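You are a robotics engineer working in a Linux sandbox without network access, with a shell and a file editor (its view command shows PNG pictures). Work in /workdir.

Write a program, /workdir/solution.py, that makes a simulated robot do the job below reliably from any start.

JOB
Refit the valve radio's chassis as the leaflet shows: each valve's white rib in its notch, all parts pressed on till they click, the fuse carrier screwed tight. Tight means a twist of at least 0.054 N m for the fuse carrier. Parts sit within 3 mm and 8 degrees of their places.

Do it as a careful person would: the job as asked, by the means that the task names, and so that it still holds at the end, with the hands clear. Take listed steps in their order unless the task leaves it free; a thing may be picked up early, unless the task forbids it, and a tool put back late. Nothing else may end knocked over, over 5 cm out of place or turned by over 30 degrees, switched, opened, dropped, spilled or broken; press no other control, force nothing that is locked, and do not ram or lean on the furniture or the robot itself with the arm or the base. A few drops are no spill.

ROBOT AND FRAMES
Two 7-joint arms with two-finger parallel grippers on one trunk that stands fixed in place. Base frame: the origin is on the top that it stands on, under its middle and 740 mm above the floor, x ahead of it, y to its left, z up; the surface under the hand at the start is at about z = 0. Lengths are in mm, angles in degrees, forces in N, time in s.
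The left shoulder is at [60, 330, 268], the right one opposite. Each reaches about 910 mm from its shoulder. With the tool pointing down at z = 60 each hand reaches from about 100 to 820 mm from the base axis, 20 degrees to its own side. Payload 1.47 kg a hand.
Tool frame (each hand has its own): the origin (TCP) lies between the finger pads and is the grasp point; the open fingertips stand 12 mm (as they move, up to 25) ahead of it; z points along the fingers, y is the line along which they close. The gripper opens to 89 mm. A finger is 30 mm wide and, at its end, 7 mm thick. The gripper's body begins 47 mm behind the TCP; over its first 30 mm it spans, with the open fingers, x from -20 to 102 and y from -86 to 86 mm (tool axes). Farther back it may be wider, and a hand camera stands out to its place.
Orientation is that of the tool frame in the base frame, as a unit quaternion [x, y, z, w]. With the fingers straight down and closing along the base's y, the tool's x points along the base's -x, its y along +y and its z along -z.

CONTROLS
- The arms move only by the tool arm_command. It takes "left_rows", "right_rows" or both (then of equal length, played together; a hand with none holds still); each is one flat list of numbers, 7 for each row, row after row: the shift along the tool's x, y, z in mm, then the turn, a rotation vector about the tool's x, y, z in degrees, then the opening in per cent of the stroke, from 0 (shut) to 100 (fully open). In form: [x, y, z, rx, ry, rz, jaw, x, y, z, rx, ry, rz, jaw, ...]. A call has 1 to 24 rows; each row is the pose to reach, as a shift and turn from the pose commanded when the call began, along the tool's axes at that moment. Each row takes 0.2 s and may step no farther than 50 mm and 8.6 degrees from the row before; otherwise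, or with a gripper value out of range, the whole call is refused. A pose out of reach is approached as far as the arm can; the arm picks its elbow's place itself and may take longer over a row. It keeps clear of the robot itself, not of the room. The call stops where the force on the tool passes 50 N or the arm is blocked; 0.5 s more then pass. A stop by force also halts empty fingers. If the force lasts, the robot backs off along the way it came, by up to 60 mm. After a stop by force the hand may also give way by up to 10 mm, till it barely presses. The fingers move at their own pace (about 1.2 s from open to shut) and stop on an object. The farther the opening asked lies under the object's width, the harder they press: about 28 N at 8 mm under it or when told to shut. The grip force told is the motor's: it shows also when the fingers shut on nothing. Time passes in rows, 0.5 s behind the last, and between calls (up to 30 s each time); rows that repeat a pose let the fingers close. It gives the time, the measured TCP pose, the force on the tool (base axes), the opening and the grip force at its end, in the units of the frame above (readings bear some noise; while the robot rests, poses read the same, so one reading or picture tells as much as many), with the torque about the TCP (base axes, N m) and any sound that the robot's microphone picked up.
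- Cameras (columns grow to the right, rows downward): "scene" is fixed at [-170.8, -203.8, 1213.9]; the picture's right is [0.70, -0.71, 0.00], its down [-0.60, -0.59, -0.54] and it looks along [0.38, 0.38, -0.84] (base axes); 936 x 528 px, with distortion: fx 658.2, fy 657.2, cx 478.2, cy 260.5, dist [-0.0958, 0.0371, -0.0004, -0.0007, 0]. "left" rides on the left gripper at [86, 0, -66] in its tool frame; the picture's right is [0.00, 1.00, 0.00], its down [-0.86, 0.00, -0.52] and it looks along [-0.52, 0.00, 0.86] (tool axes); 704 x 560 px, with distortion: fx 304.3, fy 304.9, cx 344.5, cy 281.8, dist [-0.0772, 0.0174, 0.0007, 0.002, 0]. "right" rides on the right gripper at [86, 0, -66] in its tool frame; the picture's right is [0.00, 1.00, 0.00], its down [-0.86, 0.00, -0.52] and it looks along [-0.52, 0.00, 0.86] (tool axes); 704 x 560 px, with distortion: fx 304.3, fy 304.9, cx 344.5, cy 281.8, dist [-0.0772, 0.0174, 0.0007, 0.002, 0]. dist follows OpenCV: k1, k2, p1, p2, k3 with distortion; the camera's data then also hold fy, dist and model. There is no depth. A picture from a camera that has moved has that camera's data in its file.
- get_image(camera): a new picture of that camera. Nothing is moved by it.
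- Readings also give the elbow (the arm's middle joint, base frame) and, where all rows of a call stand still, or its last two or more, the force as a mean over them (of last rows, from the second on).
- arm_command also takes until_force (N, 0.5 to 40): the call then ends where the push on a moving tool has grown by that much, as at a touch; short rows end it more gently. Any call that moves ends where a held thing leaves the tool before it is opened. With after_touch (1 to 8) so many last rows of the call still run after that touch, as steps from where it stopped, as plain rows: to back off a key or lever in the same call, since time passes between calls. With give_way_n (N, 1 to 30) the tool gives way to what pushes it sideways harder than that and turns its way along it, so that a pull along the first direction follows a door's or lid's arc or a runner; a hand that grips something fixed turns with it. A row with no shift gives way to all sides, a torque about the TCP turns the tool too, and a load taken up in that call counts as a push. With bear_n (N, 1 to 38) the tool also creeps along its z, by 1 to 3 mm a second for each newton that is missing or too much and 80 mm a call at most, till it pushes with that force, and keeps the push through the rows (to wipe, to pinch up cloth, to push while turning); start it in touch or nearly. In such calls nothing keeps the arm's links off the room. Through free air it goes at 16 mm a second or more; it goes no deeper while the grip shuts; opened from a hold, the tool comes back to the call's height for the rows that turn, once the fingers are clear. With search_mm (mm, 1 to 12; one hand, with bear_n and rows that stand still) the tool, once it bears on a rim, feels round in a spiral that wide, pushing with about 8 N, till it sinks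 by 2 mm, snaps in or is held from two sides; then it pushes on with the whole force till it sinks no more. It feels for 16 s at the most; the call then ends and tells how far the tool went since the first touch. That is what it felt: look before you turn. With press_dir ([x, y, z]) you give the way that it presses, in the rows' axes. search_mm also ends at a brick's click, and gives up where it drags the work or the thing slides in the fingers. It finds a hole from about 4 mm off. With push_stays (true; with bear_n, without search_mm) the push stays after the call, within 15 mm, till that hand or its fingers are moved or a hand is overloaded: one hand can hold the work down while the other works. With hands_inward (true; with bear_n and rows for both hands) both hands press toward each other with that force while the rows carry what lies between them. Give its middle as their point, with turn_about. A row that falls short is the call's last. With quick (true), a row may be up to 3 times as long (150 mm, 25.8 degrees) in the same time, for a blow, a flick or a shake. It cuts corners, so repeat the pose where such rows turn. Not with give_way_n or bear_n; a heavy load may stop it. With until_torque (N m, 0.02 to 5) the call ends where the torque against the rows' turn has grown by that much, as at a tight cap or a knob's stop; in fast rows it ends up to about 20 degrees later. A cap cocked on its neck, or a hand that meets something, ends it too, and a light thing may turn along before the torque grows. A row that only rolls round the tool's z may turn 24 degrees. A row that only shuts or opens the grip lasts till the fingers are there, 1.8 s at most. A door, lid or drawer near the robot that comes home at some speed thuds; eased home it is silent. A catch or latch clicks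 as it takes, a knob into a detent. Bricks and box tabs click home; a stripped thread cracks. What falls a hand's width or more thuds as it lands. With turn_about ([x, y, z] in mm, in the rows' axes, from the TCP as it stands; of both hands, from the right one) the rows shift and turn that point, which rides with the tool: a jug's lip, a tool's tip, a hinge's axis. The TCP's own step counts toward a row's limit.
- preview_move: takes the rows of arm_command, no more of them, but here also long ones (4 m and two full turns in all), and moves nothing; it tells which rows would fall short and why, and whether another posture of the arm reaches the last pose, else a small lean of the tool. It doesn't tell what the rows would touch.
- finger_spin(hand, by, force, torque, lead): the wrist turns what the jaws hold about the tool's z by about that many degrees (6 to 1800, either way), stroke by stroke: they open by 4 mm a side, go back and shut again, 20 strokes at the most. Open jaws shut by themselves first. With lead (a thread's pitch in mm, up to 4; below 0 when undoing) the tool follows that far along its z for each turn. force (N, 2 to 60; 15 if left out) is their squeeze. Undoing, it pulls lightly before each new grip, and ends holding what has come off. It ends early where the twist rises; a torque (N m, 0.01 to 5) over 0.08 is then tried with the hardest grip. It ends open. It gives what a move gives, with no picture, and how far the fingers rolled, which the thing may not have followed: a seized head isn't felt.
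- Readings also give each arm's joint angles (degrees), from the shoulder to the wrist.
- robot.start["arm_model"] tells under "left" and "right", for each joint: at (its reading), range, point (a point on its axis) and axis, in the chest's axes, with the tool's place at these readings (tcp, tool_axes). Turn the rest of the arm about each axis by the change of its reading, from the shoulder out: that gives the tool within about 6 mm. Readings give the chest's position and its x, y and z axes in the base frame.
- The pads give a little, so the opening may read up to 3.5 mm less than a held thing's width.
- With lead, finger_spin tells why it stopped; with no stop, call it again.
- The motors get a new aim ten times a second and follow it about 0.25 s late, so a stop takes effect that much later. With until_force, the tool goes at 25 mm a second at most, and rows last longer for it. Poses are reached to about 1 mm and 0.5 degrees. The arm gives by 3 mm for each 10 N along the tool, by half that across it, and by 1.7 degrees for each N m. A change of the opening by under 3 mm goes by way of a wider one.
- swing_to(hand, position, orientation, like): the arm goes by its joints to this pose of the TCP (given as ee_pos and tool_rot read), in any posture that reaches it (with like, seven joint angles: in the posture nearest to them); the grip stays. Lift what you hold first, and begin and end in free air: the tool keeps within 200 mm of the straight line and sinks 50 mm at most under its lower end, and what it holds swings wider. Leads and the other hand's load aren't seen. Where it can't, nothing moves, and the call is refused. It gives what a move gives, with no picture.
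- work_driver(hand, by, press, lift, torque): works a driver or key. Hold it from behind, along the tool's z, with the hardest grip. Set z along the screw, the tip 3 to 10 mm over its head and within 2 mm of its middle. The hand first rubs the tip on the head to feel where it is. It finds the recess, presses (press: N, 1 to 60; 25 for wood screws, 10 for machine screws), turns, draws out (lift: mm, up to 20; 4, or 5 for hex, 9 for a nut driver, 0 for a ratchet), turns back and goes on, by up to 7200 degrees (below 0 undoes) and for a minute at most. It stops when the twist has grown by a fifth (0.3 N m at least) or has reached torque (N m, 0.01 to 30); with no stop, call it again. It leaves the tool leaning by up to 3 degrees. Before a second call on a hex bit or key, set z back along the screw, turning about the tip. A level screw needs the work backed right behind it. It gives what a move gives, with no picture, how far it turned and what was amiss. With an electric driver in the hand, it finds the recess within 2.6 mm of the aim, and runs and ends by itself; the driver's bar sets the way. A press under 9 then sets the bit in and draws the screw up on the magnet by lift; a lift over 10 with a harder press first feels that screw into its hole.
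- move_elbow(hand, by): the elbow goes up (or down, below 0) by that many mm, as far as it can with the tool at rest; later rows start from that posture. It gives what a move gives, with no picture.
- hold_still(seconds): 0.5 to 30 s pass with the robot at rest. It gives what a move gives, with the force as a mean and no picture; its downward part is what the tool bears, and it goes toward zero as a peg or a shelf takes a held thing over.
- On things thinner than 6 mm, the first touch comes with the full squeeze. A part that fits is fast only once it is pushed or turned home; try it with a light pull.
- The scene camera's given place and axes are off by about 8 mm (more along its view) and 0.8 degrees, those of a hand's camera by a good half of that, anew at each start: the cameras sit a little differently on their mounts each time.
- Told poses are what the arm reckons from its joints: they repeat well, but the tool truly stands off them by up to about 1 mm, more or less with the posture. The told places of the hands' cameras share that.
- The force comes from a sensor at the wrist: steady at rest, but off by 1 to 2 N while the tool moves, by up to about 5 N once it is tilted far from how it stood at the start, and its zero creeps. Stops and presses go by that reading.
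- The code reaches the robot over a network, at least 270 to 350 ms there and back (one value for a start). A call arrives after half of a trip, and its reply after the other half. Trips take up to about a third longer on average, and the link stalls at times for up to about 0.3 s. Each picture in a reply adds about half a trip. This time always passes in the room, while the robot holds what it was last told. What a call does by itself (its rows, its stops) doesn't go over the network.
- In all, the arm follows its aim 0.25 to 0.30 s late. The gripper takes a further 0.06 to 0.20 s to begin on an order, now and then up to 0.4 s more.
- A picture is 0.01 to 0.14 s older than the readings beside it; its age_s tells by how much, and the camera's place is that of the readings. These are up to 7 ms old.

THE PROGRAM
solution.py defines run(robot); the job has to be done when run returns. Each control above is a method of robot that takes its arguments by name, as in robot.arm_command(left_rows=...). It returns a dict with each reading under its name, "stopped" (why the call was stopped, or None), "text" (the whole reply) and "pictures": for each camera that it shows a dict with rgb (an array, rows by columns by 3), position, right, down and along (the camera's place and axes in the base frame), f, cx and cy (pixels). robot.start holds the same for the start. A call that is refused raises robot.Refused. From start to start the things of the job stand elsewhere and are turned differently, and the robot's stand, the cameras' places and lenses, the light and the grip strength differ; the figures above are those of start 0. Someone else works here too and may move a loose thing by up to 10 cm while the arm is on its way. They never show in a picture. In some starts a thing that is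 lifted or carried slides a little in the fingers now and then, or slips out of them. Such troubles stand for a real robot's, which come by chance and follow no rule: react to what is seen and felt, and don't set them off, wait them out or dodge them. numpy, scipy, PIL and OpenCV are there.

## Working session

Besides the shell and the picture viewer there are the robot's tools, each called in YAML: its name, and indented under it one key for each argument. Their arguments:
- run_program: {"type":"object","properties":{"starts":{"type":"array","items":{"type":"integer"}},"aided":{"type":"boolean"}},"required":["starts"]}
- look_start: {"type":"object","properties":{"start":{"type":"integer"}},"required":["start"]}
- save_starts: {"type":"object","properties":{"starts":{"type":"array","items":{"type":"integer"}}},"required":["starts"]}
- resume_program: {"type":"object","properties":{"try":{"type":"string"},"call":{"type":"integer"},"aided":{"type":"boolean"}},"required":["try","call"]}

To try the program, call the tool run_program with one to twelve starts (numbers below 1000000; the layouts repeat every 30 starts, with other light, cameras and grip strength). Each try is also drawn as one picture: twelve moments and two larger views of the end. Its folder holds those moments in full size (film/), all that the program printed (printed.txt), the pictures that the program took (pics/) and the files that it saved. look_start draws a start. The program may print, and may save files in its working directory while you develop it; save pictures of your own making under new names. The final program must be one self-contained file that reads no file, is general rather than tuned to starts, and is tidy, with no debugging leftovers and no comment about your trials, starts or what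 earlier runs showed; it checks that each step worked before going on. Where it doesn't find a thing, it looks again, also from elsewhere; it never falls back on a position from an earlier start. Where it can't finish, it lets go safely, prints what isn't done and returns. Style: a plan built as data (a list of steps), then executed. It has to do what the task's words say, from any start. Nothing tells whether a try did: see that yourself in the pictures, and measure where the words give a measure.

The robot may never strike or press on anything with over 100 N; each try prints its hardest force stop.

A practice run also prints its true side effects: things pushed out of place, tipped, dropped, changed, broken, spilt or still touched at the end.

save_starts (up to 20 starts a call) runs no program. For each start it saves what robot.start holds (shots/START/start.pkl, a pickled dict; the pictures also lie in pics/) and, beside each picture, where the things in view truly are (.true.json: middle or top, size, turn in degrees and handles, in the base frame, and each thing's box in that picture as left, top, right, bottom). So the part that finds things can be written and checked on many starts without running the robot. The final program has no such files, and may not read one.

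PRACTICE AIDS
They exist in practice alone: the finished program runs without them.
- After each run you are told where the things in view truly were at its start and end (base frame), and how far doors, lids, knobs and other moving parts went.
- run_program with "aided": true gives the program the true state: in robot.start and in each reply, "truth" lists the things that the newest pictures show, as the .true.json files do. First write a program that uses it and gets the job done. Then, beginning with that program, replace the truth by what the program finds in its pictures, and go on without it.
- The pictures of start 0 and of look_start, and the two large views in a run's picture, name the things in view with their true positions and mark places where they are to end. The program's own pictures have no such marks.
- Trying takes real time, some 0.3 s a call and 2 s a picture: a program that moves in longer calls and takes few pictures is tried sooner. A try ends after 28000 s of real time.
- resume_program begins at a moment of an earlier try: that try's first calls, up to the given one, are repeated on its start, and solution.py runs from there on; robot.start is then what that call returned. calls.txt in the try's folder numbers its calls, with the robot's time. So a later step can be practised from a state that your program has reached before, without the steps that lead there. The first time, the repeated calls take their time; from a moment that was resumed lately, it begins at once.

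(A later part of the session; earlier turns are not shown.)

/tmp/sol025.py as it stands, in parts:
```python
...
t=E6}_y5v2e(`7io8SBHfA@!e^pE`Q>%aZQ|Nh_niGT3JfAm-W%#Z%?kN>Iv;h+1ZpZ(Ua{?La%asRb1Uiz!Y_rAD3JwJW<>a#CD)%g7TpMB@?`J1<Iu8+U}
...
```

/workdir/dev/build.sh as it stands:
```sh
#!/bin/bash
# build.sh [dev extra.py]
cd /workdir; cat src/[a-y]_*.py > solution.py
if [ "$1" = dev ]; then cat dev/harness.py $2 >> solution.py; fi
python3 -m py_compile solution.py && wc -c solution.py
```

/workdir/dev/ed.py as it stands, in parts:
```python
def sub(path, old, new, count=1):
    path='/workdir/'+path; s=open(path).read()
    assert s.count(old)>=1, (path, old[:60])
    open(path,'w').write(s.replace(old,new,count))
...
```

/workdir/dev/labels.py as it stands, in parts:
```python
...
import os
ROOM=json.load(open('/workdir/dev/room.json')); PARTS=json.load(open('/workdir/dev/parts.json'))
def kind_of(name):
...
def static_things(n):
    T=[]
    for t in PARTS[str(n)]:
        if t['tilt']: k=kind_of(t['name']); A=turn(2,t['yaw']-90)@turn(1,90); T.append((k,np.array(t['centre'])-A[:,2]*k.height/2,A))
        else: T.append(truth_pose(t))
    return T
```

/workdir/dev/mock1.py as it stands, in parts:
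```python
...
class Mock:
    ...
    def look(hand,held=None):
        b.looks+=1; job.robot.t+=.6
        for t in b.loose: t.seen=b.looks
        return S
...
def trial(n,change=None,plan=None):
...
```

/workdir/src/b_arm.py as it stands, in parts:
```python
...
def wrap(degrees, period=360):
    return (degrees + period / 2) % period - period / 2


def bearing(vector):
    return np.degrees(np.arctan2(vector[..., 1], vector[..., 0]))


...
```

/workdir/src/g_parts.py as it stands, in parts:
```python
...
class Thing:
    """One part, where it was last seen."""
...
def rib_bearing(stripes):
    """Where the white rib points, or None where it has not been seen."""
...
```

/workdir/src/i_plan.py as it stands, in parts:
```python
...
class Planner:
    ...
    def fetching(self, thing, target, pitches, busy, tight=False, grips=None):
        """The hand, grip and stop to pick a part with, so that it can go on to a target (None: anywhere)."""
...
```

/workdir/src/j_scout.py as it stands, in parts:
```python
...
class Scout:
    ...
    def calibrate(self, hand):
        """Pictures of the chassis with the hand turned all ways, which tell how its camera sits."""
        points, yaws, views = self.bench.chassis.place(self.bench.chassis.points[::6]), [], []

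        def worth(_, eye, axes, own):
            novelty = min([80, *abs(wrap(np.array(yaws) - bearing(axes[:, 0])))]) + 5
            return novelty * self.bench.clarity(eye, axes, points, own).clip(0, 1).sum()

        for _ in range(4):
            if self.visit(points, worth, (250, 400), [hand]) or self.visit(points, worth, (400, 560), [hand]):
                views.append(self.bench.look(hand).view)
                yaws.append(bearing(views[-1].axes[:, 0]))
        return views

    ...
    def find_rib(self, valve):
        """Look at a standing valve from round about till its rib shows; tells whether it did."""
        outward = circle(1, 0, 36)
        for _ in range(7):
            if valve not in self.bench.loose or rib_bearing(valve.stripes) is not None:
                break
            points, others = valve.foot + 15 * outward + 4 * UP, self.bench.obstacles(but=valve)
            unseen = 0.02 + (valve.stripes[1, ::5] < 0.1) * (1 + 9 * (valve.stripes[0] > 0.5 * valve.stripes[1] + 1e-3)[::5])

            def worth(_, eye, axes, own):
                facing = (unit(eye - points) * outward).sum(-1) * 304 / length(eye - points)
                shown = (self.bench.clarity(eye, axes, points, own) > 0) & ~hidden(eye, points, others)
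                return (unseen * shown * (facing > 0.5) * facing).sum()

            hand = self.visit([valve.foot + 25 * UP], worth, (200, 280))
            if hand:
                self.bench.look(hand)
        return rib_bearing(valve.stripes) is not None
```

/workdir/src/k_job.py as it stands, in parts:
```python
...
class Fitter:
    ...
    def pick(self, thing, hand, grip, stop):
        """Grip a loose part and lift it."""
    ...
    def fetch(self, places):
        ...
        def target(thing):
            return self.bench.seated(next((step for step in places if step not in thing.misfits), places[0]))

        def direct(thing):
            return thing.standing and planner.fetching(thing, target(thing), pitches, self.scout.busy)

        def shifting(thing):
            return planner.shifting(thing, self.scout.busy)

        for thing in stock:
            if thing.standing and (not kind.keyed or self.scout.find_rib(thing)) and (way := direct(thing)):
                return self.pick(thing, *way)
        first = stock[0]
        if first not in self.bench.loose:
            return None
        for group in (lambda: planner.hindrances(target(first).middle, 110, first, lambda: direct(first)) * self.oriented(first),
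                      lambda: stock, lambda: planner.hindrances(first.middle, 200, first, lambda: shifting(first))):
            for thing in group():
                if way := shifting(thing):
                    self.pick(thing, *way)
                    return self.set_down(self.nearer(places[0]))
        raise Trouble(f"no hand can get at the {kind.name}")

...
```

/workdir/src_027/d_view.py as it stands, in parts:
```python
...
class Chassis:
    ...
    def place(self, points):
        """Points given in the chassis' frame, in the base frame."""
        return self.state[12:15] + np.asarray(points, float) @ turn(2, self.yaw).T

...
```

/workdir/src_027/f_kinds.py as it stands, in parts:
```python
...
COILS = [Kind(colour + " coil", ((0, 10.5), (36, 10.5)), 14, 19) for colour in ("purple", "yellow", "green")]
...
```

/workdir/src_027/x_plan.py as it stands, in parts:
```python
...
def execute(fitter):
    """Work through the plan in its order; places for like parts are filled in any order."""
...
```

```bash
cd /workdir; cat src/f_kinds.py src/g_parts.py
```

```text
# ---------------------------------------------------------------- the parts

@dataclass(frozen=True)
class Kind:
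    """A kind of part in its own frame: z up from its foot, x toward its rib or across a flat side."""
    name: str
    profile: tuple          # pairs of height and radius; for a box, of height and half size along x
    floor: float = 0.0      # the fingertips stay above this height
    entry: float = 0.0      # how far above its seat it may first touch
    breadth: float = 0.0    # a box's half size along y
    symmetry: int = 0       # how many turns about z look alike; 0 for a round part

    @property
    def height(self):
        return self.profile[-1][0]

    @property
    def radius(self):
        return max(radius for _, radius in self.profile)

    @property
    def keyed(self):
        return self.symmetry == 1

    def waist(self):
        """Heights, a millimetre apart, at which it is at its widest."""
        heights = np.arange(self.height)
        return heights[np.interp(heights, *zip(*self.profile)) > self.radius - 0.8]

    def rings(self, count=24):
        """Its surface as level rings of points."""
        if not self.breadth:
            return np.array([circle(radius, height, count) for height, radius in self.profile])
        square = circle(1, 0, count)
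        square /= abs(square).max(-1, keepdims=True)
        return np.array([square * (radius, self.breadth, 0) + height * UP for height, radius in self.profile])

    def balls(self):
        radius = math.hypot(self.radius, self.breadth)
        count = math.ceil(self.height / radius)
        return np.array([(0, 0, z, 1.1 * radius) for z in (np.arange(count) + 0.5) * self.height / count])


RIB_RADIUS = 13.9
RIB_CORNERS = np.array([(out, side, 0) for out in (12.3, 15.5) for side in (-2.1, 2.1)])
VALVE_BASE = ((0, 12.3), (19.9, 12.3))
SMALL_VALVE = VALVE_BASE + ((20, 13), (26, 14.3), (54, 14.3), (65, 8.5), (68, 3.6), (76, 3.4))
KNOB = Kind("brown knob", ((0, 14), (17.5, 14), (20, 11.5)), 5, 13)
COILS = [Kind(colour + " coil", ((0, 10.5), (36, 10.5)), 14, 19) for colour in ("purple", "yellow", "green")]
LINK = Kind("white voltage link", ((0, 7), (24, 7)), 11, 9, 12, 2)
FUSE = Kind("fuse carrier", ((0, 4.5), (11.9, 4.5), (12, 9.5), (26.5, 9.5), (28, 8)), 14, 10)
CAPACITOR = Kind("orange capacitor", ((0, 12.3), (56.5, 12.3), (58, 11)), 24, 13)
FILTER = Kind("square filter can", ((0, 15.5), (52, 15.5)), 18, 41, 15.5, 4)
BLUE, GOLD, RED = (Kind(colour + " valve", SMALL_VALVE, 28, 11, 0, 1) for colour in ("blue", "gold", "red"))
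SILVER = Kind("silver valve", VALVE_BASE + ((20, 14), (26, 16.5), (74, 16.5), (85, 11), (92, 2)), 36, 11, 0, 1)
BLACK = Kind("black valve", VALVE_BASE + ((20, 13), (57, 20.5), (61, 20.5), (74, 13.6), (86, 13), (93, 8.5), (96, 1)), 46, 11, 0, 1)
CAN = Kind("screening can", ((0, 19.5), (64, 19.5)), 36, 77)
BLOCK = Kind("wooden block", ((0, 22), (12, 22)), breadth=22, symmetry=4)
KINDS = [KNOB, *COILS, LINK, FUSE, CAPACITOR, FILTER, BLUE, GOLD, RED, SILVER, BLACK, CAN, BLOCK]

@dataclass(eq=False)
class Thing:
    """One part, where it was last seen."""
    kind: Kind
    foot: np.ndarray
    axes: np.ndarray
    doubt: float = 0.0      # how far off its place may be
    trust: float = 0.0      # how much speaks for its being there
    sense: float = 0.0      # for a part that lies or has lain, how much speaks for this end being its top
    seen: int = 0           # the number of the last look that showed it
    stripes: np.ndarray = field(default_factory=lambda: np.zeros((2, 180)))
    failed: list = field(default_factory=list)      # the hands and tool axes with which it has been tried
    misfits: list = field(default_factory=list)     # the steps in whose place it has not become fast

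    @property
    def middle(self):
        return self.foot + self.axes[:, 2] * self.kind.height / 2

    @property
    def standing(self):
        return self.axes[2, 2] > 0.95

    def rings(self, count=24):
        return self.foot + self.kind.rings(count) @ self.axes.T

    def prism(self):
        kind, top = self.kind, self.rings(8)[..., 2].max()
        if abs(self.axes[2, 2]) < 0.95:
            return prism(self.middle, (kind.height / 2, max(kind.radius, kind.breadth)), bearing(self.axes[:, 2]), top)
        if kind.breadth:
            return prism(self.middle, (kind.radius, kind.breadth), bearing(self.axes[:, 0]), top)
        return prism(self.middle, (0, 0), 0, top, kind.radius)

    def moved(self, change):
        """The same part shifted, and turned about its middle."""
        axes = spin(change[3:]) @ self.axes
        return Thing(self.kind, self.middle + change[:3] - axes[:, 2] * self.kind.height / 2, axes)

    def balls(self):
        return carry_balls(self.kind.balls(), self.foot, self.axes)

    def overlaps(self, other):
        return ball_gap(self.balls(), other.balls()) < -8

    def reversed(self):
        """The same lying part with its ends exchanged."""
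        return replace(self, foot=2 * self.middle - self.foot, axes=turn(2, 180) @ self.axes)

    def agree_on_top(self, other):
        """Let a new sight vote on which end is the top; returns it, turned as the vote has gone."""
        opposed = self.axes[:, 2] @ other.axes[:, 2] < 0
        self.sense += -other.sense if opposed else other.sense
        if self.sense < 0:
            turned = self.reversed()
            self.foot, self.axes, self.sense = turned.foot, turned.axes, -self.sense
            return other
        return other.reversed() if opposed else other

    def merge(self, other):
        """Take in a new sight of the same part."""
        self.trust = min(self.trust + other.trust, 4)
        if not self.standing:
            other = self.agree_on_top(other)
        moved = length(other.middle - self.middle) > 4 + 2 * (self.doubt + other.doubt)
        self.stripes = other.stripes + self.stripes * (not moved)
        if moved or other.doubt < self.doubt + 0.3:
            self.foot, self.doubt = other.foot, other.doubt
            if not self.standing:
                self.axes = other.axes
            elif self.kind.breadth:
                change = bearing(other.axes[:, 0]) - bearing(self.axes[:, 0])
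                self.axes = turn(2, wrap(change, 360 / self.kind.symmetry)) @ self.axes


def lying(kind, middle, heading):
    """A part on its side, its top toward this heading."""
    axes = turn(2, heading) @ turn(1, 90)
    return Thing(kind, middle - axes[:, 2] * kind.height / 2, axes)


# ---------------------------------------------------------------- finding parts in a picture

def unpack_network():
    """The layers of the small network that tells the kinds of part from the background."""
    packed = zlib.decompress(base64.b85decode("".join(NETWORK.split())))
    layers, at = {}, 0
    for name, (taps, inputs, outputs) in NETWORK_SHAPE.items():
        scale, bias = np.frombuffer(packed, "<f2", 2 * outputs, at).astype(np.float32).reshape(2, -1)
        weights = np.frombuffer(packed, np.int8, taps * inputs * outputs, at + 4 * outputs)
        layers[name] = weights.reshape(taps, inputs, outputs) * scale, bias
        at += 4 * outputs + weights.size
    return layers


def run_network(layers, rgb):
    """At half size, for each pixel: log odds of background and of each kind, height on the part, log odds of a rib."""
    def mix(name, image):
        return image @ layers[name][0][0] + layers[name][1]

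    def convolve(name, image, spread=1):
        (weights, bias), (rows, columns, _) = layers[name], image.shape
        padded = np.pad(np.maximum(image, 0), ((spread, spread), (spread, spread), (0, 0)))
        image = image + bias
        for tap, (i, j) in zip(weights, itertools.product((0, spread, 2 * spread), repeat=2)):
            image += padded[i:i + rows, j:j + columns] @ tap
        return image

    def gather(image, size):
        patches = np.lib.stride_tricks.sliding_window_view(image, (size, size, image.shape[2]))[::2, ::2]
        return patches.reshape(*patches.shape[:2], -1)

    rows, columns, _ = rgb.shape
    image = (tone(rgb) - np.float32((4.7, 4.5, 4.2))) @ np.float32(((0.6, 1.8, 1.5), (0.6, 0, -3), (0.6, -1.8, 1.5)))
    image = np.pad(image, ((1, 1 + -rows % 16), (1, 1 + -columns % 16), (0, 0)), "edge")
    levels = [convolve("e1", mix("stem", gather(image, 4)))]
    for level in "234":
        levels.append(convolve("e" + level, mix("d" + level, gather(np.maximum(levels[-1], 0), 2))))
    image = convolve("f4", levels.pop(), 2)
    for level in "321":
        image = convolve("g" + level, levels.pop() + mix("u" + level, np.maximum(image, 0)).repeat(2, 0).repeat(2, 1))
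    return mix("out", np.maximum(image, 0))[:rows // 2, :columns // 2]


def segment(layers, view, expected):
    """Chances of the kinds, heights on the parts and chances of a rib; what is near is judged in a halved picture."""
    outputs = run_network(layers, view.rgb)
    size = outputs.shape[1::-1]
    pixels = level_grid((0, 0), view.size, 16, 0)[..., :2] + 8
    ground = cv2.resize(length(view.on_level(pixels, 10) - view.position), size)
    near = (view.focal[0] / np.minimum(ground, view.cover(expected)[::2, ::2]) - 1.6).clip(0, 0.6) / 0.6
    if near.any():
        coarse = cv2.resize(run_network(layers, cv2.resize(view.rgb, size, interpolation=cv2.INTER_AREA)), size)
        outputs = outputs + near[..., None].astype(np.float32) * (coarse - outputs)
    odds = np.exp(outputs[..., :-2] - outputs[..., :-2].max(-1, keepdims=True))
    return (odds / odds.sum(-1, keepdims=True), (outputs[..., -2].clip(-1, 1) + 1) / 2,
            (np.tanh(outputs[..., -1] / 2) + 1) / 2)


class Sighting:
    """The parts in one picture: fits their shapes to the pixels that the network gives to their kind."""

    SLIDE, SLIDE_AND_TURN = np.eye(6)[[0, 1]], np.eye(6)[[0, 1, 5]]
    FAINTEST, LEASH = 0.6, 30.0

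    def __init__(self, view, layers, fixed, expected):
        self.view, self.fixed = view, fixed
        balls = np.concatenate([np.zeros((0, 4))] + [thing.balls() for thing in expected])
        self.chances, self.heights, self.ribs = segment(layers, view, balls)
        self.labels = self.chances.argmax(-1)
        self.unclaimed = self.labels > 0
        self.chassis_due, self.chassis_found, self.true_eye = 0, 0, (view.position, view.axes)
        self.twisted = 0.0

    def as_told(self, point):
        """Where a point of the chassis lies as the arm reckons it in this posture."""
        return self.view.position + self.view.axes @ ((point - self.true_eye[0]) @ self.true_eye[1])

    def scale(self, point):
        """Pixels to a millimetre at a point."""
        return self.view.focal[0] / length(point - self.view.position)

    def weight(self, thing):
        return min(self.scale(thing.middle), 1.7) ** 2 * (self.scale(thing.middle) > self.FAINTEST)

    def hold(self, thing):
        """Note how a valve in the hand has turned; leave out the held part, and what lies behind it."""
        self.twisted = self.twist(thing) if thing.kind.keyed and thing.standing else 0.0
        self.claim(thing)
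        self.view.robot_depth = np.minimum(self.view.robot_depth, self.view.cover(thing.balls()))

    def hulls(self, thing):
        """The thing's slices, each as its outline's corners in space and in the picture."""
        rings = thing.rings()
        slices = np.concatenate([rings[:-1], rings[1:]], 1)
        pixels = self.view.project(slices)
        corners = [cv2.convexHull(each.astype(np.float32), returnPoints=False)[:, 0] for each in pixels]
        return [(slices[i, which], pixels[i, which]) for i, which in enumerate(corners)]

    def contour(self, thing):
        """Points on the thing's outline, and the outward direction in the picture at each."""
        hulls, points, normals = self.hulls(thing), [], []
        outward = [unit((np.roll(pixels, -1, 0) - pixels)[:, ::-1] * (1, -1)) for _, pixels in hulls]
        for (corners, pixels), directions in zip(hulls, outward):
            run = np.r_[0, np.cumsum(length(np.roll(pixels, -1, 0) - pixels))]
            edge, share = np.divmod(np.interp(np.arange(1, run[-1], 3), run, np.arange(len(run))), 1)
            edge = edge.astype(int)
            points.append(corners[edge] + share[:, None] * (np.roll(corners, -1, 0) - corners)[edge])
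            normals.append(directions[edge])
        points, normals = np.concatenate(points), np.concatenate(normals)
        probes = self.view.project(points) + 0.3 * normals
        outer = np.all([(probes @ directions.T > (pixels * directions).sum(-1)).any(-1)
                        for (_, pixels), directions in zip(hulls, outward)], 0)
        return points[outer], normals[outer]

    def silhouette(self, thing):
        mask = np.zeros(self.labels.shape, np.uint8)
        for _, pixels in self.hulls(thing):
            cv2.fillConvexPoly(mask, (8 * pixels - 4).round().astype(np.int32), 1, cv2.LINE_4, 4)
        return mask

    def in_sight(self, points):
        return self.view.sees(points)[0] & ~hidden(self.view.position, points, self.fixed)

    def refine(self, thing, moves):
        """Shift and turn a thing, by these moves only, till its outline lies on the edge of its pixels."""
        own = np.dstack([self.chances[..., KINDS.index(thing.kind) + 1], self.chances[..., 0]])
        total, information = np.zeros(len(moves)), np.eye(len(moves)) / self.LEASH ** 2
        scale, fitted = self.scale(thing.middle), thing.moved(np.zeros(6))
        for window in 3 + scale * np.array([7, 4, 2, 1]):
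            points, normals = self.contour(fitted)
            seen = self.in_sight(points)
            if seen.sum() < 8:
                break
            points, normals = points[seen], normals[seen]
            pixels, steps = self.view.project(points), np.arange(-window, window + 0.1, 0.5)
            inside, ground = np.moveaxis(sample(own, (pixels[:, None] + normals[:, None] * steps[:, None] - 0.5) / 2), -1, 0)
            lead, rows = inside - ground, np.arange(len(points))
            edges = (lead[:, :-1] > 0) & (lead[:, 1:] <= 0) & (inside[:, :-1] > 0.3)
            at = np.where(edges, abs(steps[:-1] + 0.25), np.inf).argmin(1)
            shifts = steps[at] + 0.5 * lead[rows, at] / np.maximum(lead[rows, at] - lead[rows, at + 1], 1e-6)
            flows = moves[:, None, :3] + np.cross(np.radians(moves[:, None, 3:]), points - fitted.middle)
            rates = ((self.view.project(points + 0.1 * flows) - pixels) * normals).sum(-1).T / 0.1
            change = np.zeros(len(moves))
            for _ in range(3):
                weights = edges.any(1) / (1 + ((shifts - rates @ change) / (0.25 * window)) ** 2) / 6
                information = rates.T @ (weights[:, None] * rates) + np.eye(len(moves)) / self.LEASH ** 2
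                change = np.linalg.solve(information, rates.T @ (weights * shifts) - total / self.LEASH ** 2)
            total += change
            fitted = thing.moved(total @ moves)
        fitted.doubt = math.sqrt(np.linalg.inv(information)[:2, :2].trace()) + 0.3 / scale
        return fitted

    def support(self, thing):
        """How much of the thing is in plain view, and how much of that is shown as its kind."""
        rings = thing.rings(8)
        rings = 0.7 * rings + 0.3 * rings.mean(1, keepdims=True)
        levels = np.linspace(0.1, 0.9, 7) * thing.kind.height
        shares = np.array([np.interp(levels, [z for z, _ in thing.kind.profile], row) for row in np.eye(len(rings))])
        points = np.tensordot(shares.T, rings, 1).reshape(-1, 3)
        column, row = (self.view.project(points) // 2).clip(0, self.view.size // 2 - 1).astype(int).T
        own = self.labels[row, column] == KINDS.index(thing.kind) + 1
        plain = self.in_sight(points) & (own | (self.labels[row, column] == 0))
        return plain.mean(), own[plain].mean() if plain.any() else 0.0

    def claim(self, thing):
        """Mark a thing's pixels as accounted for."""
        own = self.labels == KINDS.index(thing.kind) + 1
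        self.unclaimed &= ~(own & (cv2.dilate(self.silhouette(thing), np.ones((5, 5))) > 0))

    def guesses(self, kind, pixels, heights, level):
        """Ways in which a part of this kind could make these pixels: standing, then lying."""
        votes = self.view.on_level(pixels, level + heights * kind.height)
        few = votes[::1 + len(votes) // 150]
        crowd = length(few[:, None, :2] - few[:, :2]) < 1.2 * kind.radius + kind.breadth / 2
        foot = np.r_[few[crowd[crowd.sum(1).argmax()], :2].mean(0), level]
        foot[:2] += 0.4 * kind.radius * unit(foot - self.view.position)[:2]
        for yaw in np.arange(0, 360 / kind.symmetry, 30) if kind.breadth else [0]:
            yield Thing(kind, foot, turn(2, yaw))
        spots = self.view.on_level(pixels, level + kind.radius)
        middle = spots.mean(0)
        uphill = (heights - heights.mean()) @ (spots - middle)
        longest = np.linalg.svd(spots - middle, full_matrices=False)[2][0]
        for way in (longest, -longest, uphill):
            yield lying(kind, middle, bearing(way))

    def agreement(self, thing, patch):
        """How well a thing agrees with a patch of pixels, 0 to 1; a lying one is judged mainly by its silhouette."""
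        mask = self.silhouette(thing) > 0
        row, column = np.nonzero(mask & patch)
        if len(row) < 4:
            return 0.0
        rays = self.view.rays(np.c_[column, row][::1 + len(row) // 100] * 2 + 0.5)
        heights = self.heights[row, column][::1 + len(row) // 100] * thing.kind.height
        spines = thing.foot + heights[:, None] * thing.axes[:, 2] - self.view.position
        level = (length(np.cross(spines, rays)) < math.hypot(thing.kind.radius, thing.kind.breadth) + 8).mean()
        (plain, shown), covered = self.support(thing), len(row) / patch.sum()
        if thing.standing:
            return shown * (plain > 0.2) * math.sqrt(covered) * level
        overhang = max((self.labels[mask] == 0).mean() - 0.12, 0)
        return shown * (plain > 0.6) * covered ** 2.5 * (1 - overhang) * (0.83 + 0.12 * level)

    def things(self, bears):
        """The parts that account for the unclaimed pixels; bears tells where a part can rest."""
        found = []
        for label in np.unique(self.labels[self.unclaimed]):
            kind = KINDS[label - 1]
            for _ in range(6):
                count, patches, sizes, _ = cv2.connectedComponentsWithStats(
                    (self.unclaimed & (self.labels == label)).astype(np.uint8))
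                if count < 2 or sizes[1:, cv2.CC_STAT_AREA].max() < 10:
                    break
                patch = patches == 1 + sizes[1:, cv2.CC_STAT_AREA].argmax()
                thing = self.explain(kind, patch, bears)
                if thing:
                    found.append(thing)
                    self.claim(thing)
                else:
                    self.unclaimed &= ~patch
        return found

    def explain(self, kind, patch, bears):
        row, column = np.nonzero(patch)
        pixels, best, chosen = np.c_[column, row] * 2 + 0.5, 0.5, None
        for level in (0.0, PLATE_TOP):
            spot = self.view.on_level(pixels.mean(0), level + kind.radius)
            scale = self.scale(spot)
            if scale < self.FAINTEST or not bears(kind, spot, level, 25) or 4 * len(row) < 0.6 * (scale * kind.radius) ** 2:
                continue
            for guess in self.guesses(kind, pixels, self.heights[row, column], level):
                if guess.standing or best < 0.95:
                    thing = self.refine(guess, self.SLIDE if guess.standing and not kind.breadth else self.SLIDE_AND_TURN)
                    score = self.agreement(thing, patch) - 0.1 * (level > 0)
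                    if score > best and bears(kind, thing.middle, level):
                        best, chosen = score, thing
        if chosen is None or chosen.doubt > 10:
            return None
        chosen.doubt += 20 * max(0.0, 0.85 - best)
        chosen.trust = self.weight(chosen) * min(1.0, 2.5 * (best - 0.5)) * self.support(chosen)[0]
        chosen.sense = 0.0 if chosen.standing else chosen.trust
        if kind.keyed and chosen.standing and self.scale(chosen.foot) > 1:
            chosen.stripes = self.stripes(chosen)
        return chosen

    def stripes(self, thing):
        """Round a standing valve's base, in steps of 2 degrees: the weighted chance of its rib, and the weights."""
        outward = circle(1, 0, 180)
        points = thing.foot + RIB_RADIUS * outward[:, None] + np.outer((3.5, 6.5, 9.5, 12.5), UP)
        offsets = self.view.position - points
        facing = (unit(offsets) * outward[:, None]).sum(-1)[:, 0]
        eave = max((radius - RIB_RADIUS) / (height - 10.5) for height, radius in thing.kind.profile[2:])
        cells = (self.view.project(points) - 0.5) / 2
        own = sample(self.chances[..., KINDS.index(thing.kind) + 1] + self.ribs, cells)
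        plain = (self.in_sight(points) & (own > 0.3)).all(1) & (facing > 0.22 + 0.6 * eave)
        weights = plain * (facing * self.view.focal[0] / length(offsets[:, 0])) ** 4
        return np.array([weights * sample(self.ribs, cells).mean(1), weights])

    def twist(self, valve):
        """How far a held valve has turned, by the light streak of its rib on the dark base; 0 where that does not show."""
        foot = self.refine(valve, np.eye(6)[[2]]).foot
        sight = foot - self.view.position

        def across(offsets):
            return wrap(bearing(sight) - bearing(sight + offsets))

        band = VALVE_BASE[0][1] * turn(2, bearing(-sight) + np.arange(-60, 61))[..., 0]
        pixels = self.view.project(foot + band[:, None] + np.outer((6, 8, 10), UP))
        light = tone(sample(self.view.smooth, pixels).min(-1)).mean(1)
        excess = ((light - np.percentile(light, 30)) / 0.9).clip(0, 1) - 0.5
        running, twists = np.cumsum(excess * np.gradient(across(band))), np.arange(-20, 20.1, 0.5)
        corners = across(RIB_CORNERS @ turn(2, -twists) @ valve.axes.T)
        low, high = corners.min(1), corners.max(1)
        scores = (np.interp(high, across(band), running) - np.interp(low, across(band), running)) / (high - low)
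        return np.average(twists, weights=np.maximum(scores - scores.max() + 0.05, 0)) if scores.max() > 0.25 else 0.0


def rib_bearing(stripes):
    """Where the white rib points, or None where it has not been seen."""
    chance = stripes[0] / (stripes[1] + 0.01)
    peak = np.convolve(np.tile(chance, 3), np.ones(7), "same")[180:360].argmax()
    near = np.arange(peak - 9, peak + 10)
    if chance[peak] < 0.35 or stripes[1, near[3:-3] % 180].min() < 0.08:
        return None
    return 2 * np.average(near, weights=np.maximum(chance[near % 180] - 0.3 * chance[peak], 0))
```

```bash
cd /workdir; cat src/h_bench.py; cat dev/mock1.py
```

```text
# ---------------------------------------------------------------- what the pictures have shown of the table

# What stands up from the bare chassis: middle, radius and top.
STUBS = [*(((u, v), 17, 55) for u, v in ((-135, 75), (-72, 75), (-135, 12), (-15, 12), (105, 12))),
         *(((u, 75), 15.5, 57) for u in (-12, 45)), *(((u, 12), 13, 84) for u in (-75, 45)),
         *(((u, -62), 4, 63) for u in (-148, -103, -58)), *(((u, -80), 4, 60) for u in (5, 69, 133)),
         ((109, 76), 14, 90), ((146, 76), 9, 95)]
CAMERA = np.array([86.4, 0, -66.3])
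TALLEST = max(kind.height for kind in KINDS)


def level_prism(top):
    return prism((0, 0), (3000, 3000), 0, top)


class Bench:
    """The walls, the leaflet, the chassis and the parts, as far as they have been seen."""

    def __init__(self, arms):
        self.arms, self.layers, self.chassis = arms, unpack_network(), Chassis()
        self.edges = np.array([660, max((arms.balls("left") @ (0, 1, 0, 1)).max() + 20, SHOULDER["left"][1] + 170)])
        self.edge_found = False
        self.leaflet = None
        self.loose, self.fitted = [], []
        self.lost = None        # the kind of part that is being searched for
        self.looks = 0
        self.cells = level_grid((-30, -630), (720, 1100), 30, 20).reshape(-1, 3)
        self.covered = np.zeros(len(self.cells))

    def walls(self, margin=0):
        """The walls behind the table's far and left edges."""
        back, left = self.edges + 15 - margin
        return [prism((back + 1000, 0), (1000, 3000), 0, 3000), prism((0, left + 1000), (3000, 1000), 0, 3000)]

    def room(self):
        """The robot's stand, the walls, the leaflet, and the other kit to its right."""
        prisms = MAST + ARM_FEET + self.walls()
        if self.leaflet is None:
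            return prisms + [prism((1430, 0), (1000, 3000), 0, 275), level_prism(150)]
        (x, y, yaw), (run, _, top) = self.leaflet, LEAFLET_RISE
        return prisms + [prism(turn(2, yaw) @ (102, 0, 0) + (x, y, 0), (110, LEAFLET_HALF + 3), yaw, top, lean=run / top),
                         prism((x + 100, y - 1250), (150, 550), 0, 300), prism((400, y - 1200), (400, 550), 0, 150)]

    def built(self):
        """The chassis with all that stands on it."""
        place, yaw = self.chassis.place, self.chassis.yaw
        return ([prism(place((0, 0, 0)), PLATE_HALF, yaw, PLATE_TOP),
                 prism(place((*TRANSFORMER[0], 0)), TRANSFORMER[1], yaw, 82)]
                + [prism(place((*middle, 0)), (0, 0), 0, top, radius) for middle, radius, top in STUBS]
                + [self.seated(step).prism() for step in self.fitted])

    def screens(self):
        """The large things that may hide a part."""
        return MAST + (self.built()[:2] if self.leaflet else [])

    def obstacles(self, but=None):
        """What a gripper has to keep clear of when it goes down, beside the table itself."""
        return self.room() + self.built() + [thing.prism() for thing in self.loose if thing is not but]

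    def airspace(self):
        """What a swing has to keep clear of, wherever the loose parts may be by now."""
        if self.leaflet is None:
            return self.room()
        return self.room() + self.skyline()

    def skyline(self):
        standing = self.built() + [thing.prism() for thing in self.loose]
        return [each for each in standing if each.top > TALLEST + 1] + [level_prism(TALLEST)]

    def seated(self, step):
        """A step's part as it is to sit."""
        return Thing(step.kind, self.chassis.place(step.seat), turn(2, self.chassis.yaw - 90 * step.kind.keyed))

    def off_chassis(self, points):
        """How far points lie outside the chassis' outline."""
        local = (points - self.chassis.place((0, 0, 0))) @ turn(2, self.chassis.yaw)
        return (abs(local[..., :2]) - PLATE_HALF).max(-1)

    def on_table(self, points, margin=0):
        """Which points lie on the stretch of the table that belongs to the job."""
        return ((points[..., :2] < self.edges - margin) & (points[..., :2] > (margin - 50, self.leaflet[1] - 570))).all(-1)

    def bears(self, kind, spot, level, slack=0):
        """Whether a part can rest at this spot and height: on the free table or, once astray, on the chassis."""
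        if level:
            astray = kind is self.lost or any(self.off_chassis(thing.middle) < 5 for thing in self.stock(kind))
            return astray and self.off_chassis(spot) < 5 + slack
        taken = MAST + ARM_FEET + self.built()[:1]
        return self.on_table(spot, -30) and prism_gaps(np.r_[spot[:2], 3, 0], taken) > -slack

    def view(self, camera, pictures=None):
        picture = (pictures or self.arms.robot.get_image(camera=camera)["pictures"])[camera]
        if camera in HANDS:
            position, axes = self.arms.pose(camera)
            picture = {**picture, "position": position + axes @ CAMERA}
        robot = np.concatenate([self.arms.balls(hand, laden=False) for hand in HANDS])
        return View(camera, picture, robot, self.chassis.mount(camera))

    def locate(self, views):
        """Find the chassis, and the leaflet behind it, in some pictures; tells whether both were there."""
        score, x, y, yaw = match_chassis(views)
        if score < 0.25:
            return False
        self.chassis.guess(x, y, yaw)
        if not sum(self.chassis.fit(view, self.built())[1] for view in views if view.camera in HANDS):
            return False
        for view in views:
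            view.correct(self.chassis.mount(view.camera))
        self.cells[:, 2] = 20 + PLATE_TOP * (self.off_chassis(self.cells) < 0)
        if self.leaflet is None:
            score, *leaflet = find_leaflet(views, y)
            self.leaflet = leaflet if score > 0.12 else None
        return self.leaflet is not None

    def measure_edges(self, views):
        x, y, _ = self.leaflet
        back = table_edge(views, 0, (y + 250, y + 500), x)[0]
        left, self.edge_found = table_edge(views, 1, (50, 480), y + 300)
        self.edges = np.array([max(back, x + LEAFLET_RISE[0] + 30), left if self.edge_found else max(left, self.edges[1])])

    def look(self, hand, held=None):
        """Take a picture with a hand's camera and learn from it; the held part's pixels are left out."""
        view, seated = self.view(hand), [self.seated(step) for step in self.fitted]
        sighting = Sighting(view, self.layers, self.screens(), self.loose + seated + [held] * bool(held))
        if held:
            sighting.hold(held)
        sighting.chassis_due, sighting.chassis_found = self.chassis.fit(view, self.built())
        sighting.true_eye = view.position, view.axes
        view.correct(self.chassis.mount(hand))
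        for thing in seated:
            sighting.claim(thing)
        self.looks += 1
        self.absorb(sighting, seated)
        self.covered = np.maximum(self.covered, self.clarity(view.position, view.axes, self.cells, self.arms.balls(hand)))
        return sighting

    def clarity(self, eye, axes, points, own):
        """In how many pixels a millimetre of level ground at these points shows to a hand's camera."""
        offsets = points - eye
        local, distance = offsets @ axes, length(offsets)
        clarity = (abs(local[:, :2]) < local[:, 2:] * (1.05, 0.85)).all(-1) * 304 * -offsets[:, 2] / distance ** 2
        shown = np.flatnonzero(clarity > 0.2)
        balls = np.concatenate([own, *(self.arms.balls(hand)[:8] for hand in HANDS)])
        along = unit(offsets[shown]) @ (balls[:, :3] - eye).T
        near = (along > balls[:, 3]) & (along < distance[shown, None])
        blocked = (near & (length(balls[:, :3] - eye) ** 2 - along ** 2 < (balls[:, 3] + 5) ** 2)).any(-1)
        clarity[shown[blocked | hidden(eye, points[shown], self.screens())]] = 0
        return clarity * (clarity > 0.2)

    def absorb(self, sighting, seated):
        """Weigh the parts found in a picture against those known."""
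        fresh = [thing for thing in sighting.things(self.bears) if not any(map(thing.overlaps, seated))]
        for known in self.loose:
            known.doubt = min(known.doubt + 0.2, max(known.doubt, 3))
            same = [thing for thing in fresh if thing.kind is known.kind and thing.standing == known.standing
                    and length(thing.middle - known.middle) < min(10 + 2 * (thing.doubt + known.doubt), 28)]
            if same:
                fresh.remove(same[0])
                known.merge(same[0])
                known.seen = self.looks
                continue
            plain, shown = sighting.support(known)
            if plain > 0.6 and shown < 0.2:
                known.trust -= 2 * plain * sighting.weight(known)
        for thing in fresh:
            thing.seen = self.looks
            for known in self.loose:
                if known.trust > 0 and known.overlaps(thing):
                    known.trust, thing.trust = known.trust - max(thing.trust, 0), thing.trust - known.trust
        self.loose = [thing for thing in self.loose + fresh if thing.trust > 0]
        for thing in self.loose:
            if thing.kind.keyed and thing.standing:
                thing.axes = turn(2, rib_bearing(thing.stripes) or 0)

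    def stock(self, kind):
        """The loose parts of a kind, the surest first."""
        return sorted((thing for thing in self.loose if thing.kind is kind), key=lambda thing: -thing.trust)

    def loosen(self, balls):
        """Count the snapped part that these balls touch as loose again, standing in its place."""
        gaps = {step: prism_gaps(balls, [self.seated(step).prism()]).min() for step in self.fitted if step.kind is not FUSE}
        if gaps and min(gaps.values()) < 6:
            step = min(gaps, key=gaps.get)
            thing = self.seated(step)
            thing.trust = 4
            thing.stripes = np.array([abs(wrap(np.arange(0, 360, 2) - bearing(thing.axes[:, 0]))) < 7, np.ones(180)])
            self.fitted.remove(step)
            self.loose.append(thing)
"""kinematic mock with true things: feasibility of the plan on all layouts"""
from labels import *
class Mock:
    class Refused(Exception): pass
    def __init__(s,n):
        s.start=pickle.load(open(f'/workdir/shots/{n}/start.pkl','rb')); s.q={h:np.array(s.start[h+'_joint angles']) for h in HANDS}; s.t=0; s.ns=0; s.op={h:88.8 for h in HANDS}; s.job=None
    def rep(s,text=''):
        r={'text':text,'stopped':None,'time':s.t}
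        for h in HANDS:
            p,R=tool_pose(h,s.q[h]); r.update({h+'_ee_pos':p,h+'_tool_rot':Rotation.from_matrix(R).as_quat(),h+'_joint angles':s.q[h],h+'_opening':s.op[h],h+'_wrist_force':[0,0,0],h+'_moment':[0,0,0]})
        return r
    def swing_to(s,hand,position,orientation,like): s.t+=swing_time(s.q[hand],np.array(like)); s.q[hand]=np.array(like); s.ns+=1; return s.rep()
    def finger_spin(s,**k): s.t+=8; return s.rep('rose to the torque')
    def arm_command(s,**k):
        h='left' if 'left_rows' in k else 'right'; rows=np.reshape(k[h+'_rows'],(-1,7)); s.t+=.85+.2*len(rows); p,R=tool_pose(h,s.q[h])
        stop=None; text=''; d=R@rows[-1,:3]
        if k.get('until_force') and s.job.part and s.floor is not None:
            gap=s.job.held().foot[2]-s.floor
            if gap+d[2]<0: d=d*gap/-d[2]; stop='touch'; text='heard: snap'
        if length(d)>1e-6:
            q=glide(h,s.q[h],d)[-1]
            if np.isnan(q).any(): print('   glide fails',p.round(),d.round())
            else: s.q[h]=q
        o=rows[-1,6]*.888
        if abs(s.op[h]-o-12)>.01: s.op[h]=o+12 if abs(s.op[h]-o-22)<.01 and s.job.way_up is not None and length(rows[-1,:3])<1e-6 and len(rows)==1 else o
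        return {**s.rep(text),'stopped':stop}
def fake(job,n):
    b=job.bench; b.chassis.state=CAL[n]['state'].copy(); r=ROOM[str(n)]; b.leaflet=r['leaf']; b.edges=np.array([r['back'],r['edge']]); b.edge_found=True; b.covered[:]=1
    b.loose=[Thing(k,f,A,1,3) for k,f,A in static_things(n)]
    class S:
        chassis_found=chassis_due=100; twisted=0
        support=staticmethod(lambda t:(1,1))
        as_told=staticmethod(lambda p:p)
    def look(hand,held=None):
        b.looks+=1; job.robot.t+=.6
        for t in b.loose: t.seen=b.looks
        return S
    b.look=look; job.scout.find_rib=lambda t:True
def trial(n,change=None,plan=None):
    t=time.time(); m=Mock(n); job=m.job=Fitter(m); fake(job,n); log=[]; pick=job.pick; sd=job.set_down; lower=job.lower; m.floor=None
    job.scout.find=lambda kind,count:job.bench.stock(kind)[:count]
    def p2(th,h,g,st): log.append(h[0]+('%d'%round(np.degrees(np.arccos(-g.axes[2,2].clip(-1,1)))) if g.axes[2,2]>-.99 else '')+('[%.0f]'%bearing(g.position+g.axes@CAMERA) if th.kind.keyed else '')); return pick(th,h,g,st)
    def s2(near): log.append('<'+job.part.kind.name.split()[-2]+'>'); return sd(near)
    def l2(target,entry): m.floor=target.foot[2]; return lower(target,entry)
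    job.pick=p2; job.set_down=s2; job.lower=l2
    if change: change(job)
    execute(job); attempt(job,job.wind_up)
    print(n,len(job.bench.fitted),'cpu %.0f sim %.0f swings %d'%(time.time()-t,m.t,m.ns),' '.join(log),flush=True)
    return job
if __name__=='__main__':
  PATIENCE=5; execute.__globals__['PATIENCE']=5
  for n in map(int,sys.argv[1:]): trial(n)
```

```bash
cd /workdir; python3 - <<'E'
import sys; sys.path.insert(0,'/workdir/dev')
from ed import *
sub('src/k_job.py','''            return thing.standing and planner.fetching(thing, target(thing), pitches, self.scout.busy)
''','''            ready = thing.standing and (not kind.keyed or rib_bearing(thing.stripes) is not None)
            return ready and planner.fetching(thing, target(thing), pitches, self.scout.busy)
''')
sub('src/k_job.py','''            if thing.standing and (not kind.keyed or self.scout.find_rib(thing)) and (way := direct(thing)):
                return self.pick(thing, *way)
''','''            if thing.standing and kind.keyed:
                self.scout.find_rib(thing)
            if way := direct(thing):
                return self.pick(thing, *way)
''')
sub('src/k_job.py','''lambda: direct(first)) * self.oriented(first),
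                      lambda: stock, lambda: planner''','''lambda: direct(first)),
                      lambda: stock,
                      lambda: planner''')
sub('src/j_scout.py','''till its rib shows; tells whether it did."""''','''till its rib shows."""''')
sub('src/j_scout.py','''                self.bench.look(hand)
        return rib_bearing(valve.stripes) is not None
''','''                self.bench.look(hand)
''')
sub('dev/mock1.py','''    b.loose=[Thing(k,f,A,1,3) for k,f,A in static_things(n)]
''','''    b.loose=[Thing(k,f,A,1,3) for k,f,A in static_things(n)]
''')
sub('dev/mock1.py','''job.scout.find_rib=lambda t:True''','''job.scout.find_rib=lambda t:setattr(t,'stripes',np.array([abs(wrap(np.arange(0,360,2)-bearing(t.axes[:,0])))<7,np.ones(180)]))''')
E
cat dev/core.py | head -20; cat dev/labels.py | head -10; cd dev; cat > t83.py <<'E'
from mock1 import *
execute.__globals__['PATIENCE']=5
def ch(job):
    b=job.bench; b.loose.append(Thing(COILS[1],b.chassis.place((-58,-62,45)),np.eye(3),1,0.5))
trial(int(sys.argv[1]),ch)
E
(OMP_NUM_THREADS=1 python3 mock1.py 28 1 > m1.txt 2>&1 &) ; OMP_NUM_THREADS=1 python3 t83.py 22; sleep 20; cat m1.txt
```

```text
import sys,glob,json,time; sys.path.insert(0,'/workdir/dev')
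from vw import *
for f in sorted(glob.glob('/workdir/src/[a-y]_*.py')): exec(compile(open(f).read(),f,'exec'))
np.set_printoptions(precision=2,suppress=True,linewidth=170)
LAY={int(k):v for k,v in json.load(open('/workdir/dev/layouts.json')).items()}
def screens(p): return np.concatenate([np.r_[arm_balls(h,p['joints'][h]),carry_balls(hand_balls(p['opening'][h]),*tool_pose(h,p['joints'][h]))] for h in HANDS])
def mkview(p): return View(p['hand'],p,screens(p))
from lab0 import *
import os
ROOM=json.load(open('/workdir/dev/room.json')); PARTS=json.load(open('/workdir/dev/parts.json'))
def kind_of(name):
    name=name.replace(' wave','')
    return [k for k in KINDS if k.name.endswith(name)][0]
def truth_pose(t):
    k=kind_of(t['name']); c=np.array(t['centre'],float)
    A=turn(2,t['yaw']-(90 if k.symmetry==1 else 0))
    return k,c-A[:,2]*k.height/2,A
22 20 cpu 18 sim 708 swings 94 r r r r <yellow> l l l l r15 r r r r30 l[-0] l[-0] l30[150] l[-0] l[-0] r30 r15 r15
28 20 cpu 24 sim 747 swings 111 r r r30 l30 l l l15 <fuse> l l15 r30 r30 r15 r r30[-15] r15[30] r[-0] l[-0] l30[90] l15 r30 r
```

```bash
cd /workdir/dev; cat rp.py; cat t82.py; cat t66.py; ls ../runs | tail -30
```

```text
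"""replay the pictures of a clean run through Bench.look"""
from mock1 import *
def load(f):
    j=json.load(open(f.replace('.png','.json'))); j=j.get('camera',j) if isinstance(j.get('camera'),dict) else j
    p=dict(j); p['rgb']=cv2.imread(f)[...,::-1].copy(); return p
class Player:
    def __init__(s,run):
        s.n=int(run.split('start')[1])%30; s.files=sorted(glob.glob(f'/workdir/runs/{run}/pics/*.png')); s.m=m=Mock(s.n)
        m.start=dict(m.start); m.start['pictures']={f.split('_')[-1][:-4]:load(f) for f in s.files[:3]}
        s.job=m.job=Fitter(m); m.get_image=lambda camera:{'pictures':{camera:s.pic}}; s.b=s.job.bench; s.views=list(s.job.scout.first_views.values())
    def at(s,f,opening=88.8):
        h=f.split('_')[-1][:-4]; s.pic=p=load(f); m=s.m; A=np.array([p['right'],p['down'],p['along']]).T; R=Rotation.from_matrix(A@s.job.scout.sights[h].T).as_matrix(); P=np.array(p['position'])-R@CAMERA
        Q=postures(h,P,R); c=np.nan_to_num(posture_cost(Q)+abs(Q[:,1])*.2,nan=np.inf); m.q[h]=Q[c.argmin()]; m.q[OTHER[h]]=np.array([-70,-20,0,110,0,90,0.]); m.op[h]=opening
        s.job.arms.reply=m.rep(); s.job.arms.aim[h]=s.job.arms.pose(h); s.hand=h; s.P=P; return h
    def play(s,upto=10**9,each=None):
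        for f in s.files[3:]:
            k=int(f.split('/')[-1].split('_')[0])
            if k>upto: break
            if k<=getattr(s,'k',0): continue
            s.k=k; h=s.at(f)
            if s.b.leaflet is None:
                s.views.append(s.b.view(h))
                if len(s.views)>=6 and s.b.locate(s.views): s.b.measure_edges(s.views)
                continue
            s.sight=s.b.look(h)
            if len(s.views)<20: s.views.append(s.sight.view); s.b.measure_edges(s.views)
            if each: each(k,s)
def show(t): return '%s%s(%.0f,%.0f,%.0f)t%.1f'%(t.kind.name.replace(' ','_'),'' if t.standing else '~',*t.foot,t.trust)
if __name__=='__main__':
    P=Player(sys.argv[1]); pat=sys.argv[3]
    def each(k,s): print(k,s.hand[0],s.P.round(),' '.join(show(t) for t in s.b.loose if re.search(pat,t.kind.name) or s.b.off_chassis(t.middle)<5))
    P.play(int(sys.argv[2]),each); print(P.b.edges,P.b.leaflet,P.b.chassis.state[12:]); print(' '.join(map(show,P.b.loose)))
from rp import *
P=Player('032_start301'); ims=[]; L=unpack_network(); X=np.array([250,-170,26.]); c=[]
for f in P.files[3:]:
    k=int(f.split('/')[-1].split('_')[0])
    if k<300: continue
    p=load(f); v=View('left',p,np.array([[0,0,-5000,1.]])); px=v.project(X); d=length(X-v.position)
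    if (px>40).all() and (px<v.size-40).all(): c.append((k,d,f,px))
print(len(c),[(k,int(d)) for k,d,_,_ in c])
for k,d,f,px in sorted(sorted(c,key=lambda t:t[1])[:12]):
    p=load(f); v=View('left',p,np.array([[0,0,-5000,1.]])); ch,_,_=segment(L,v,np.zeros((0,4))); lab=cv2.resize(ch.argmax(-1).astype('u1'),tuple(v.size),interpolation=0)
    r=int(304*75/d); x,y=px.astype(int); cut=lambda a:cv2.resize(np.pad(a,((r,r),(r,r),(0,0)))[y:y+2*r,x:x+2*r],(220,220),interpolation=cv2.INTER_CUBIC)
    col=np.zeros(lab.shape+(3,),'u1'); col[lab>0]=(90,90,90); col[lab==KINDS.index(FILTER)+1]=(0,255,0); col[lab==KINDS.index(CAN)+1]=(255,0,0); col[lab==KINDS.index(SILVER)+1]=(0,0,255)
    o=np.hstack([cut(p['rgb']),cut(col)]); cv2.putText(o,str(k),(3,14),0,.5,(255,255,0)); ims.append(o)
save(sheet(ims,3))
# evaluate lying fits
from held import *
import zlib
from collections import defaultdict
def items():
    for p in (0,1):
        yield from pickle.load(open(f'cache/ly{os.environ.get("LY","5")}_{p}.pkl','rb'))
def evaluate(sel=lambda it:True,verbose=False):
    res=defaultdict(list)
    for it in items():
        if not sel(it): continue
        d=pickle.loads(zlib.decompress(it['z'])); S=big(d); k=KINDS[it['k']]
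        S.unclaimed=d['unclaimed']&(S.labels==it['k']+1)
        B=Bench.__new__(Bench); C=Chassis(); C.state=it['state']; B.chassis=C; B.leaflet=it['leaflet']; B.edges=np.array([900,1200]); B.fitted=[]
        if S.scale(it['c'])<0.7: continue
        f=[x for x in S.things(B.bears) if length((x.middle-it['c'])[:2])<k.height*.6+10]
        ly=[x for x in f if not x.standing]; st=[x for x in f if x.standing]
        x=max(ly,key=lambda x:x.trust) if ly else None
        e=wrap(bearing(x.axes[:,2])-it['head']) if x else np.nan
        row=(bool(ly),sum(x.trust for x in st),x.trust/S.weight(x) if x else 0,length((x.middle-it['c'])[:2]) if x else np.nan,abs(wrap(e,180)),abs(e)>90 if it['signed'] and x else np.nan,x.doubt if x else np.nan)
        res[k.name,it['run'][:3] if it['run'][:3] in('025','021') else 'tr'].append(row)
        if verbose: print(it['run'],it['call'],'sc %.2f'%S.scale(it['c']),np.array(row,float),'%.0f'%e)
    for key,r in sorted(res.items()):
        r=np.array(r,float); print('%-20s %-4s n %3d found %.2f standing %.2f trust %.2f pos %.1f/%.1f ang %.1f/%.1f flip %.2f doubt %.1f'%(*key,len(r),r[:,0].mean(),(r[:,1]>0).mean(),r[:,2].mean(),np.nanmedian(r[:,3]),np.nanpercentile(r[:,3],90),np.nanmedian(r[:,4]),np.nanpercentile(r[:,4],90),np.nanmean(r[:,5]),np.nanmedian(r[:,6])))
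    return res
if __name__=='__main__':
    import warnings; warnings.simplefilter('ignore'); evaluate()
025_start261
025_start264
025_start268
026_start268
027_start271
027_start272
027_start273
027_start276
027_start283
027_start286
027_start287
027_start289
027_start290
027_start298
028_start298
029_start298
030_start298
031_start298
032_start300
032_start301
032_start303
032_start308
032_start310
032_start312
032_start320
032_start321
032_start322
032_start324
032_start328
032_start329
```

```bash
cd /workdir; cat dev/m1.txt; dev/build.sh; python3 -m py_compile solution.py && python3 -m pyflakes solution.py 2>&1 | head; cp solution.py keep/solution_033.py; wc solution.py
```

```text
28 20 cpu 24 sim 747 swings 111 r r r30 l30 l l l15 <fuse> l l15 r30 r30 r15 r r30[-15] r15[30] r[-0] l[-0] l30[90] l15 r30 r
1 20 cpu 14 sim 688 swings 73 l l l l l30 l l l15 l l l l l30[180] l[-0] l53[-180] <red> l[-0] l15[-0] l[30] l r30 r
168617 solution.py
python3.13: No module named pyflakes
  2624  13867 168617 solution.py
```

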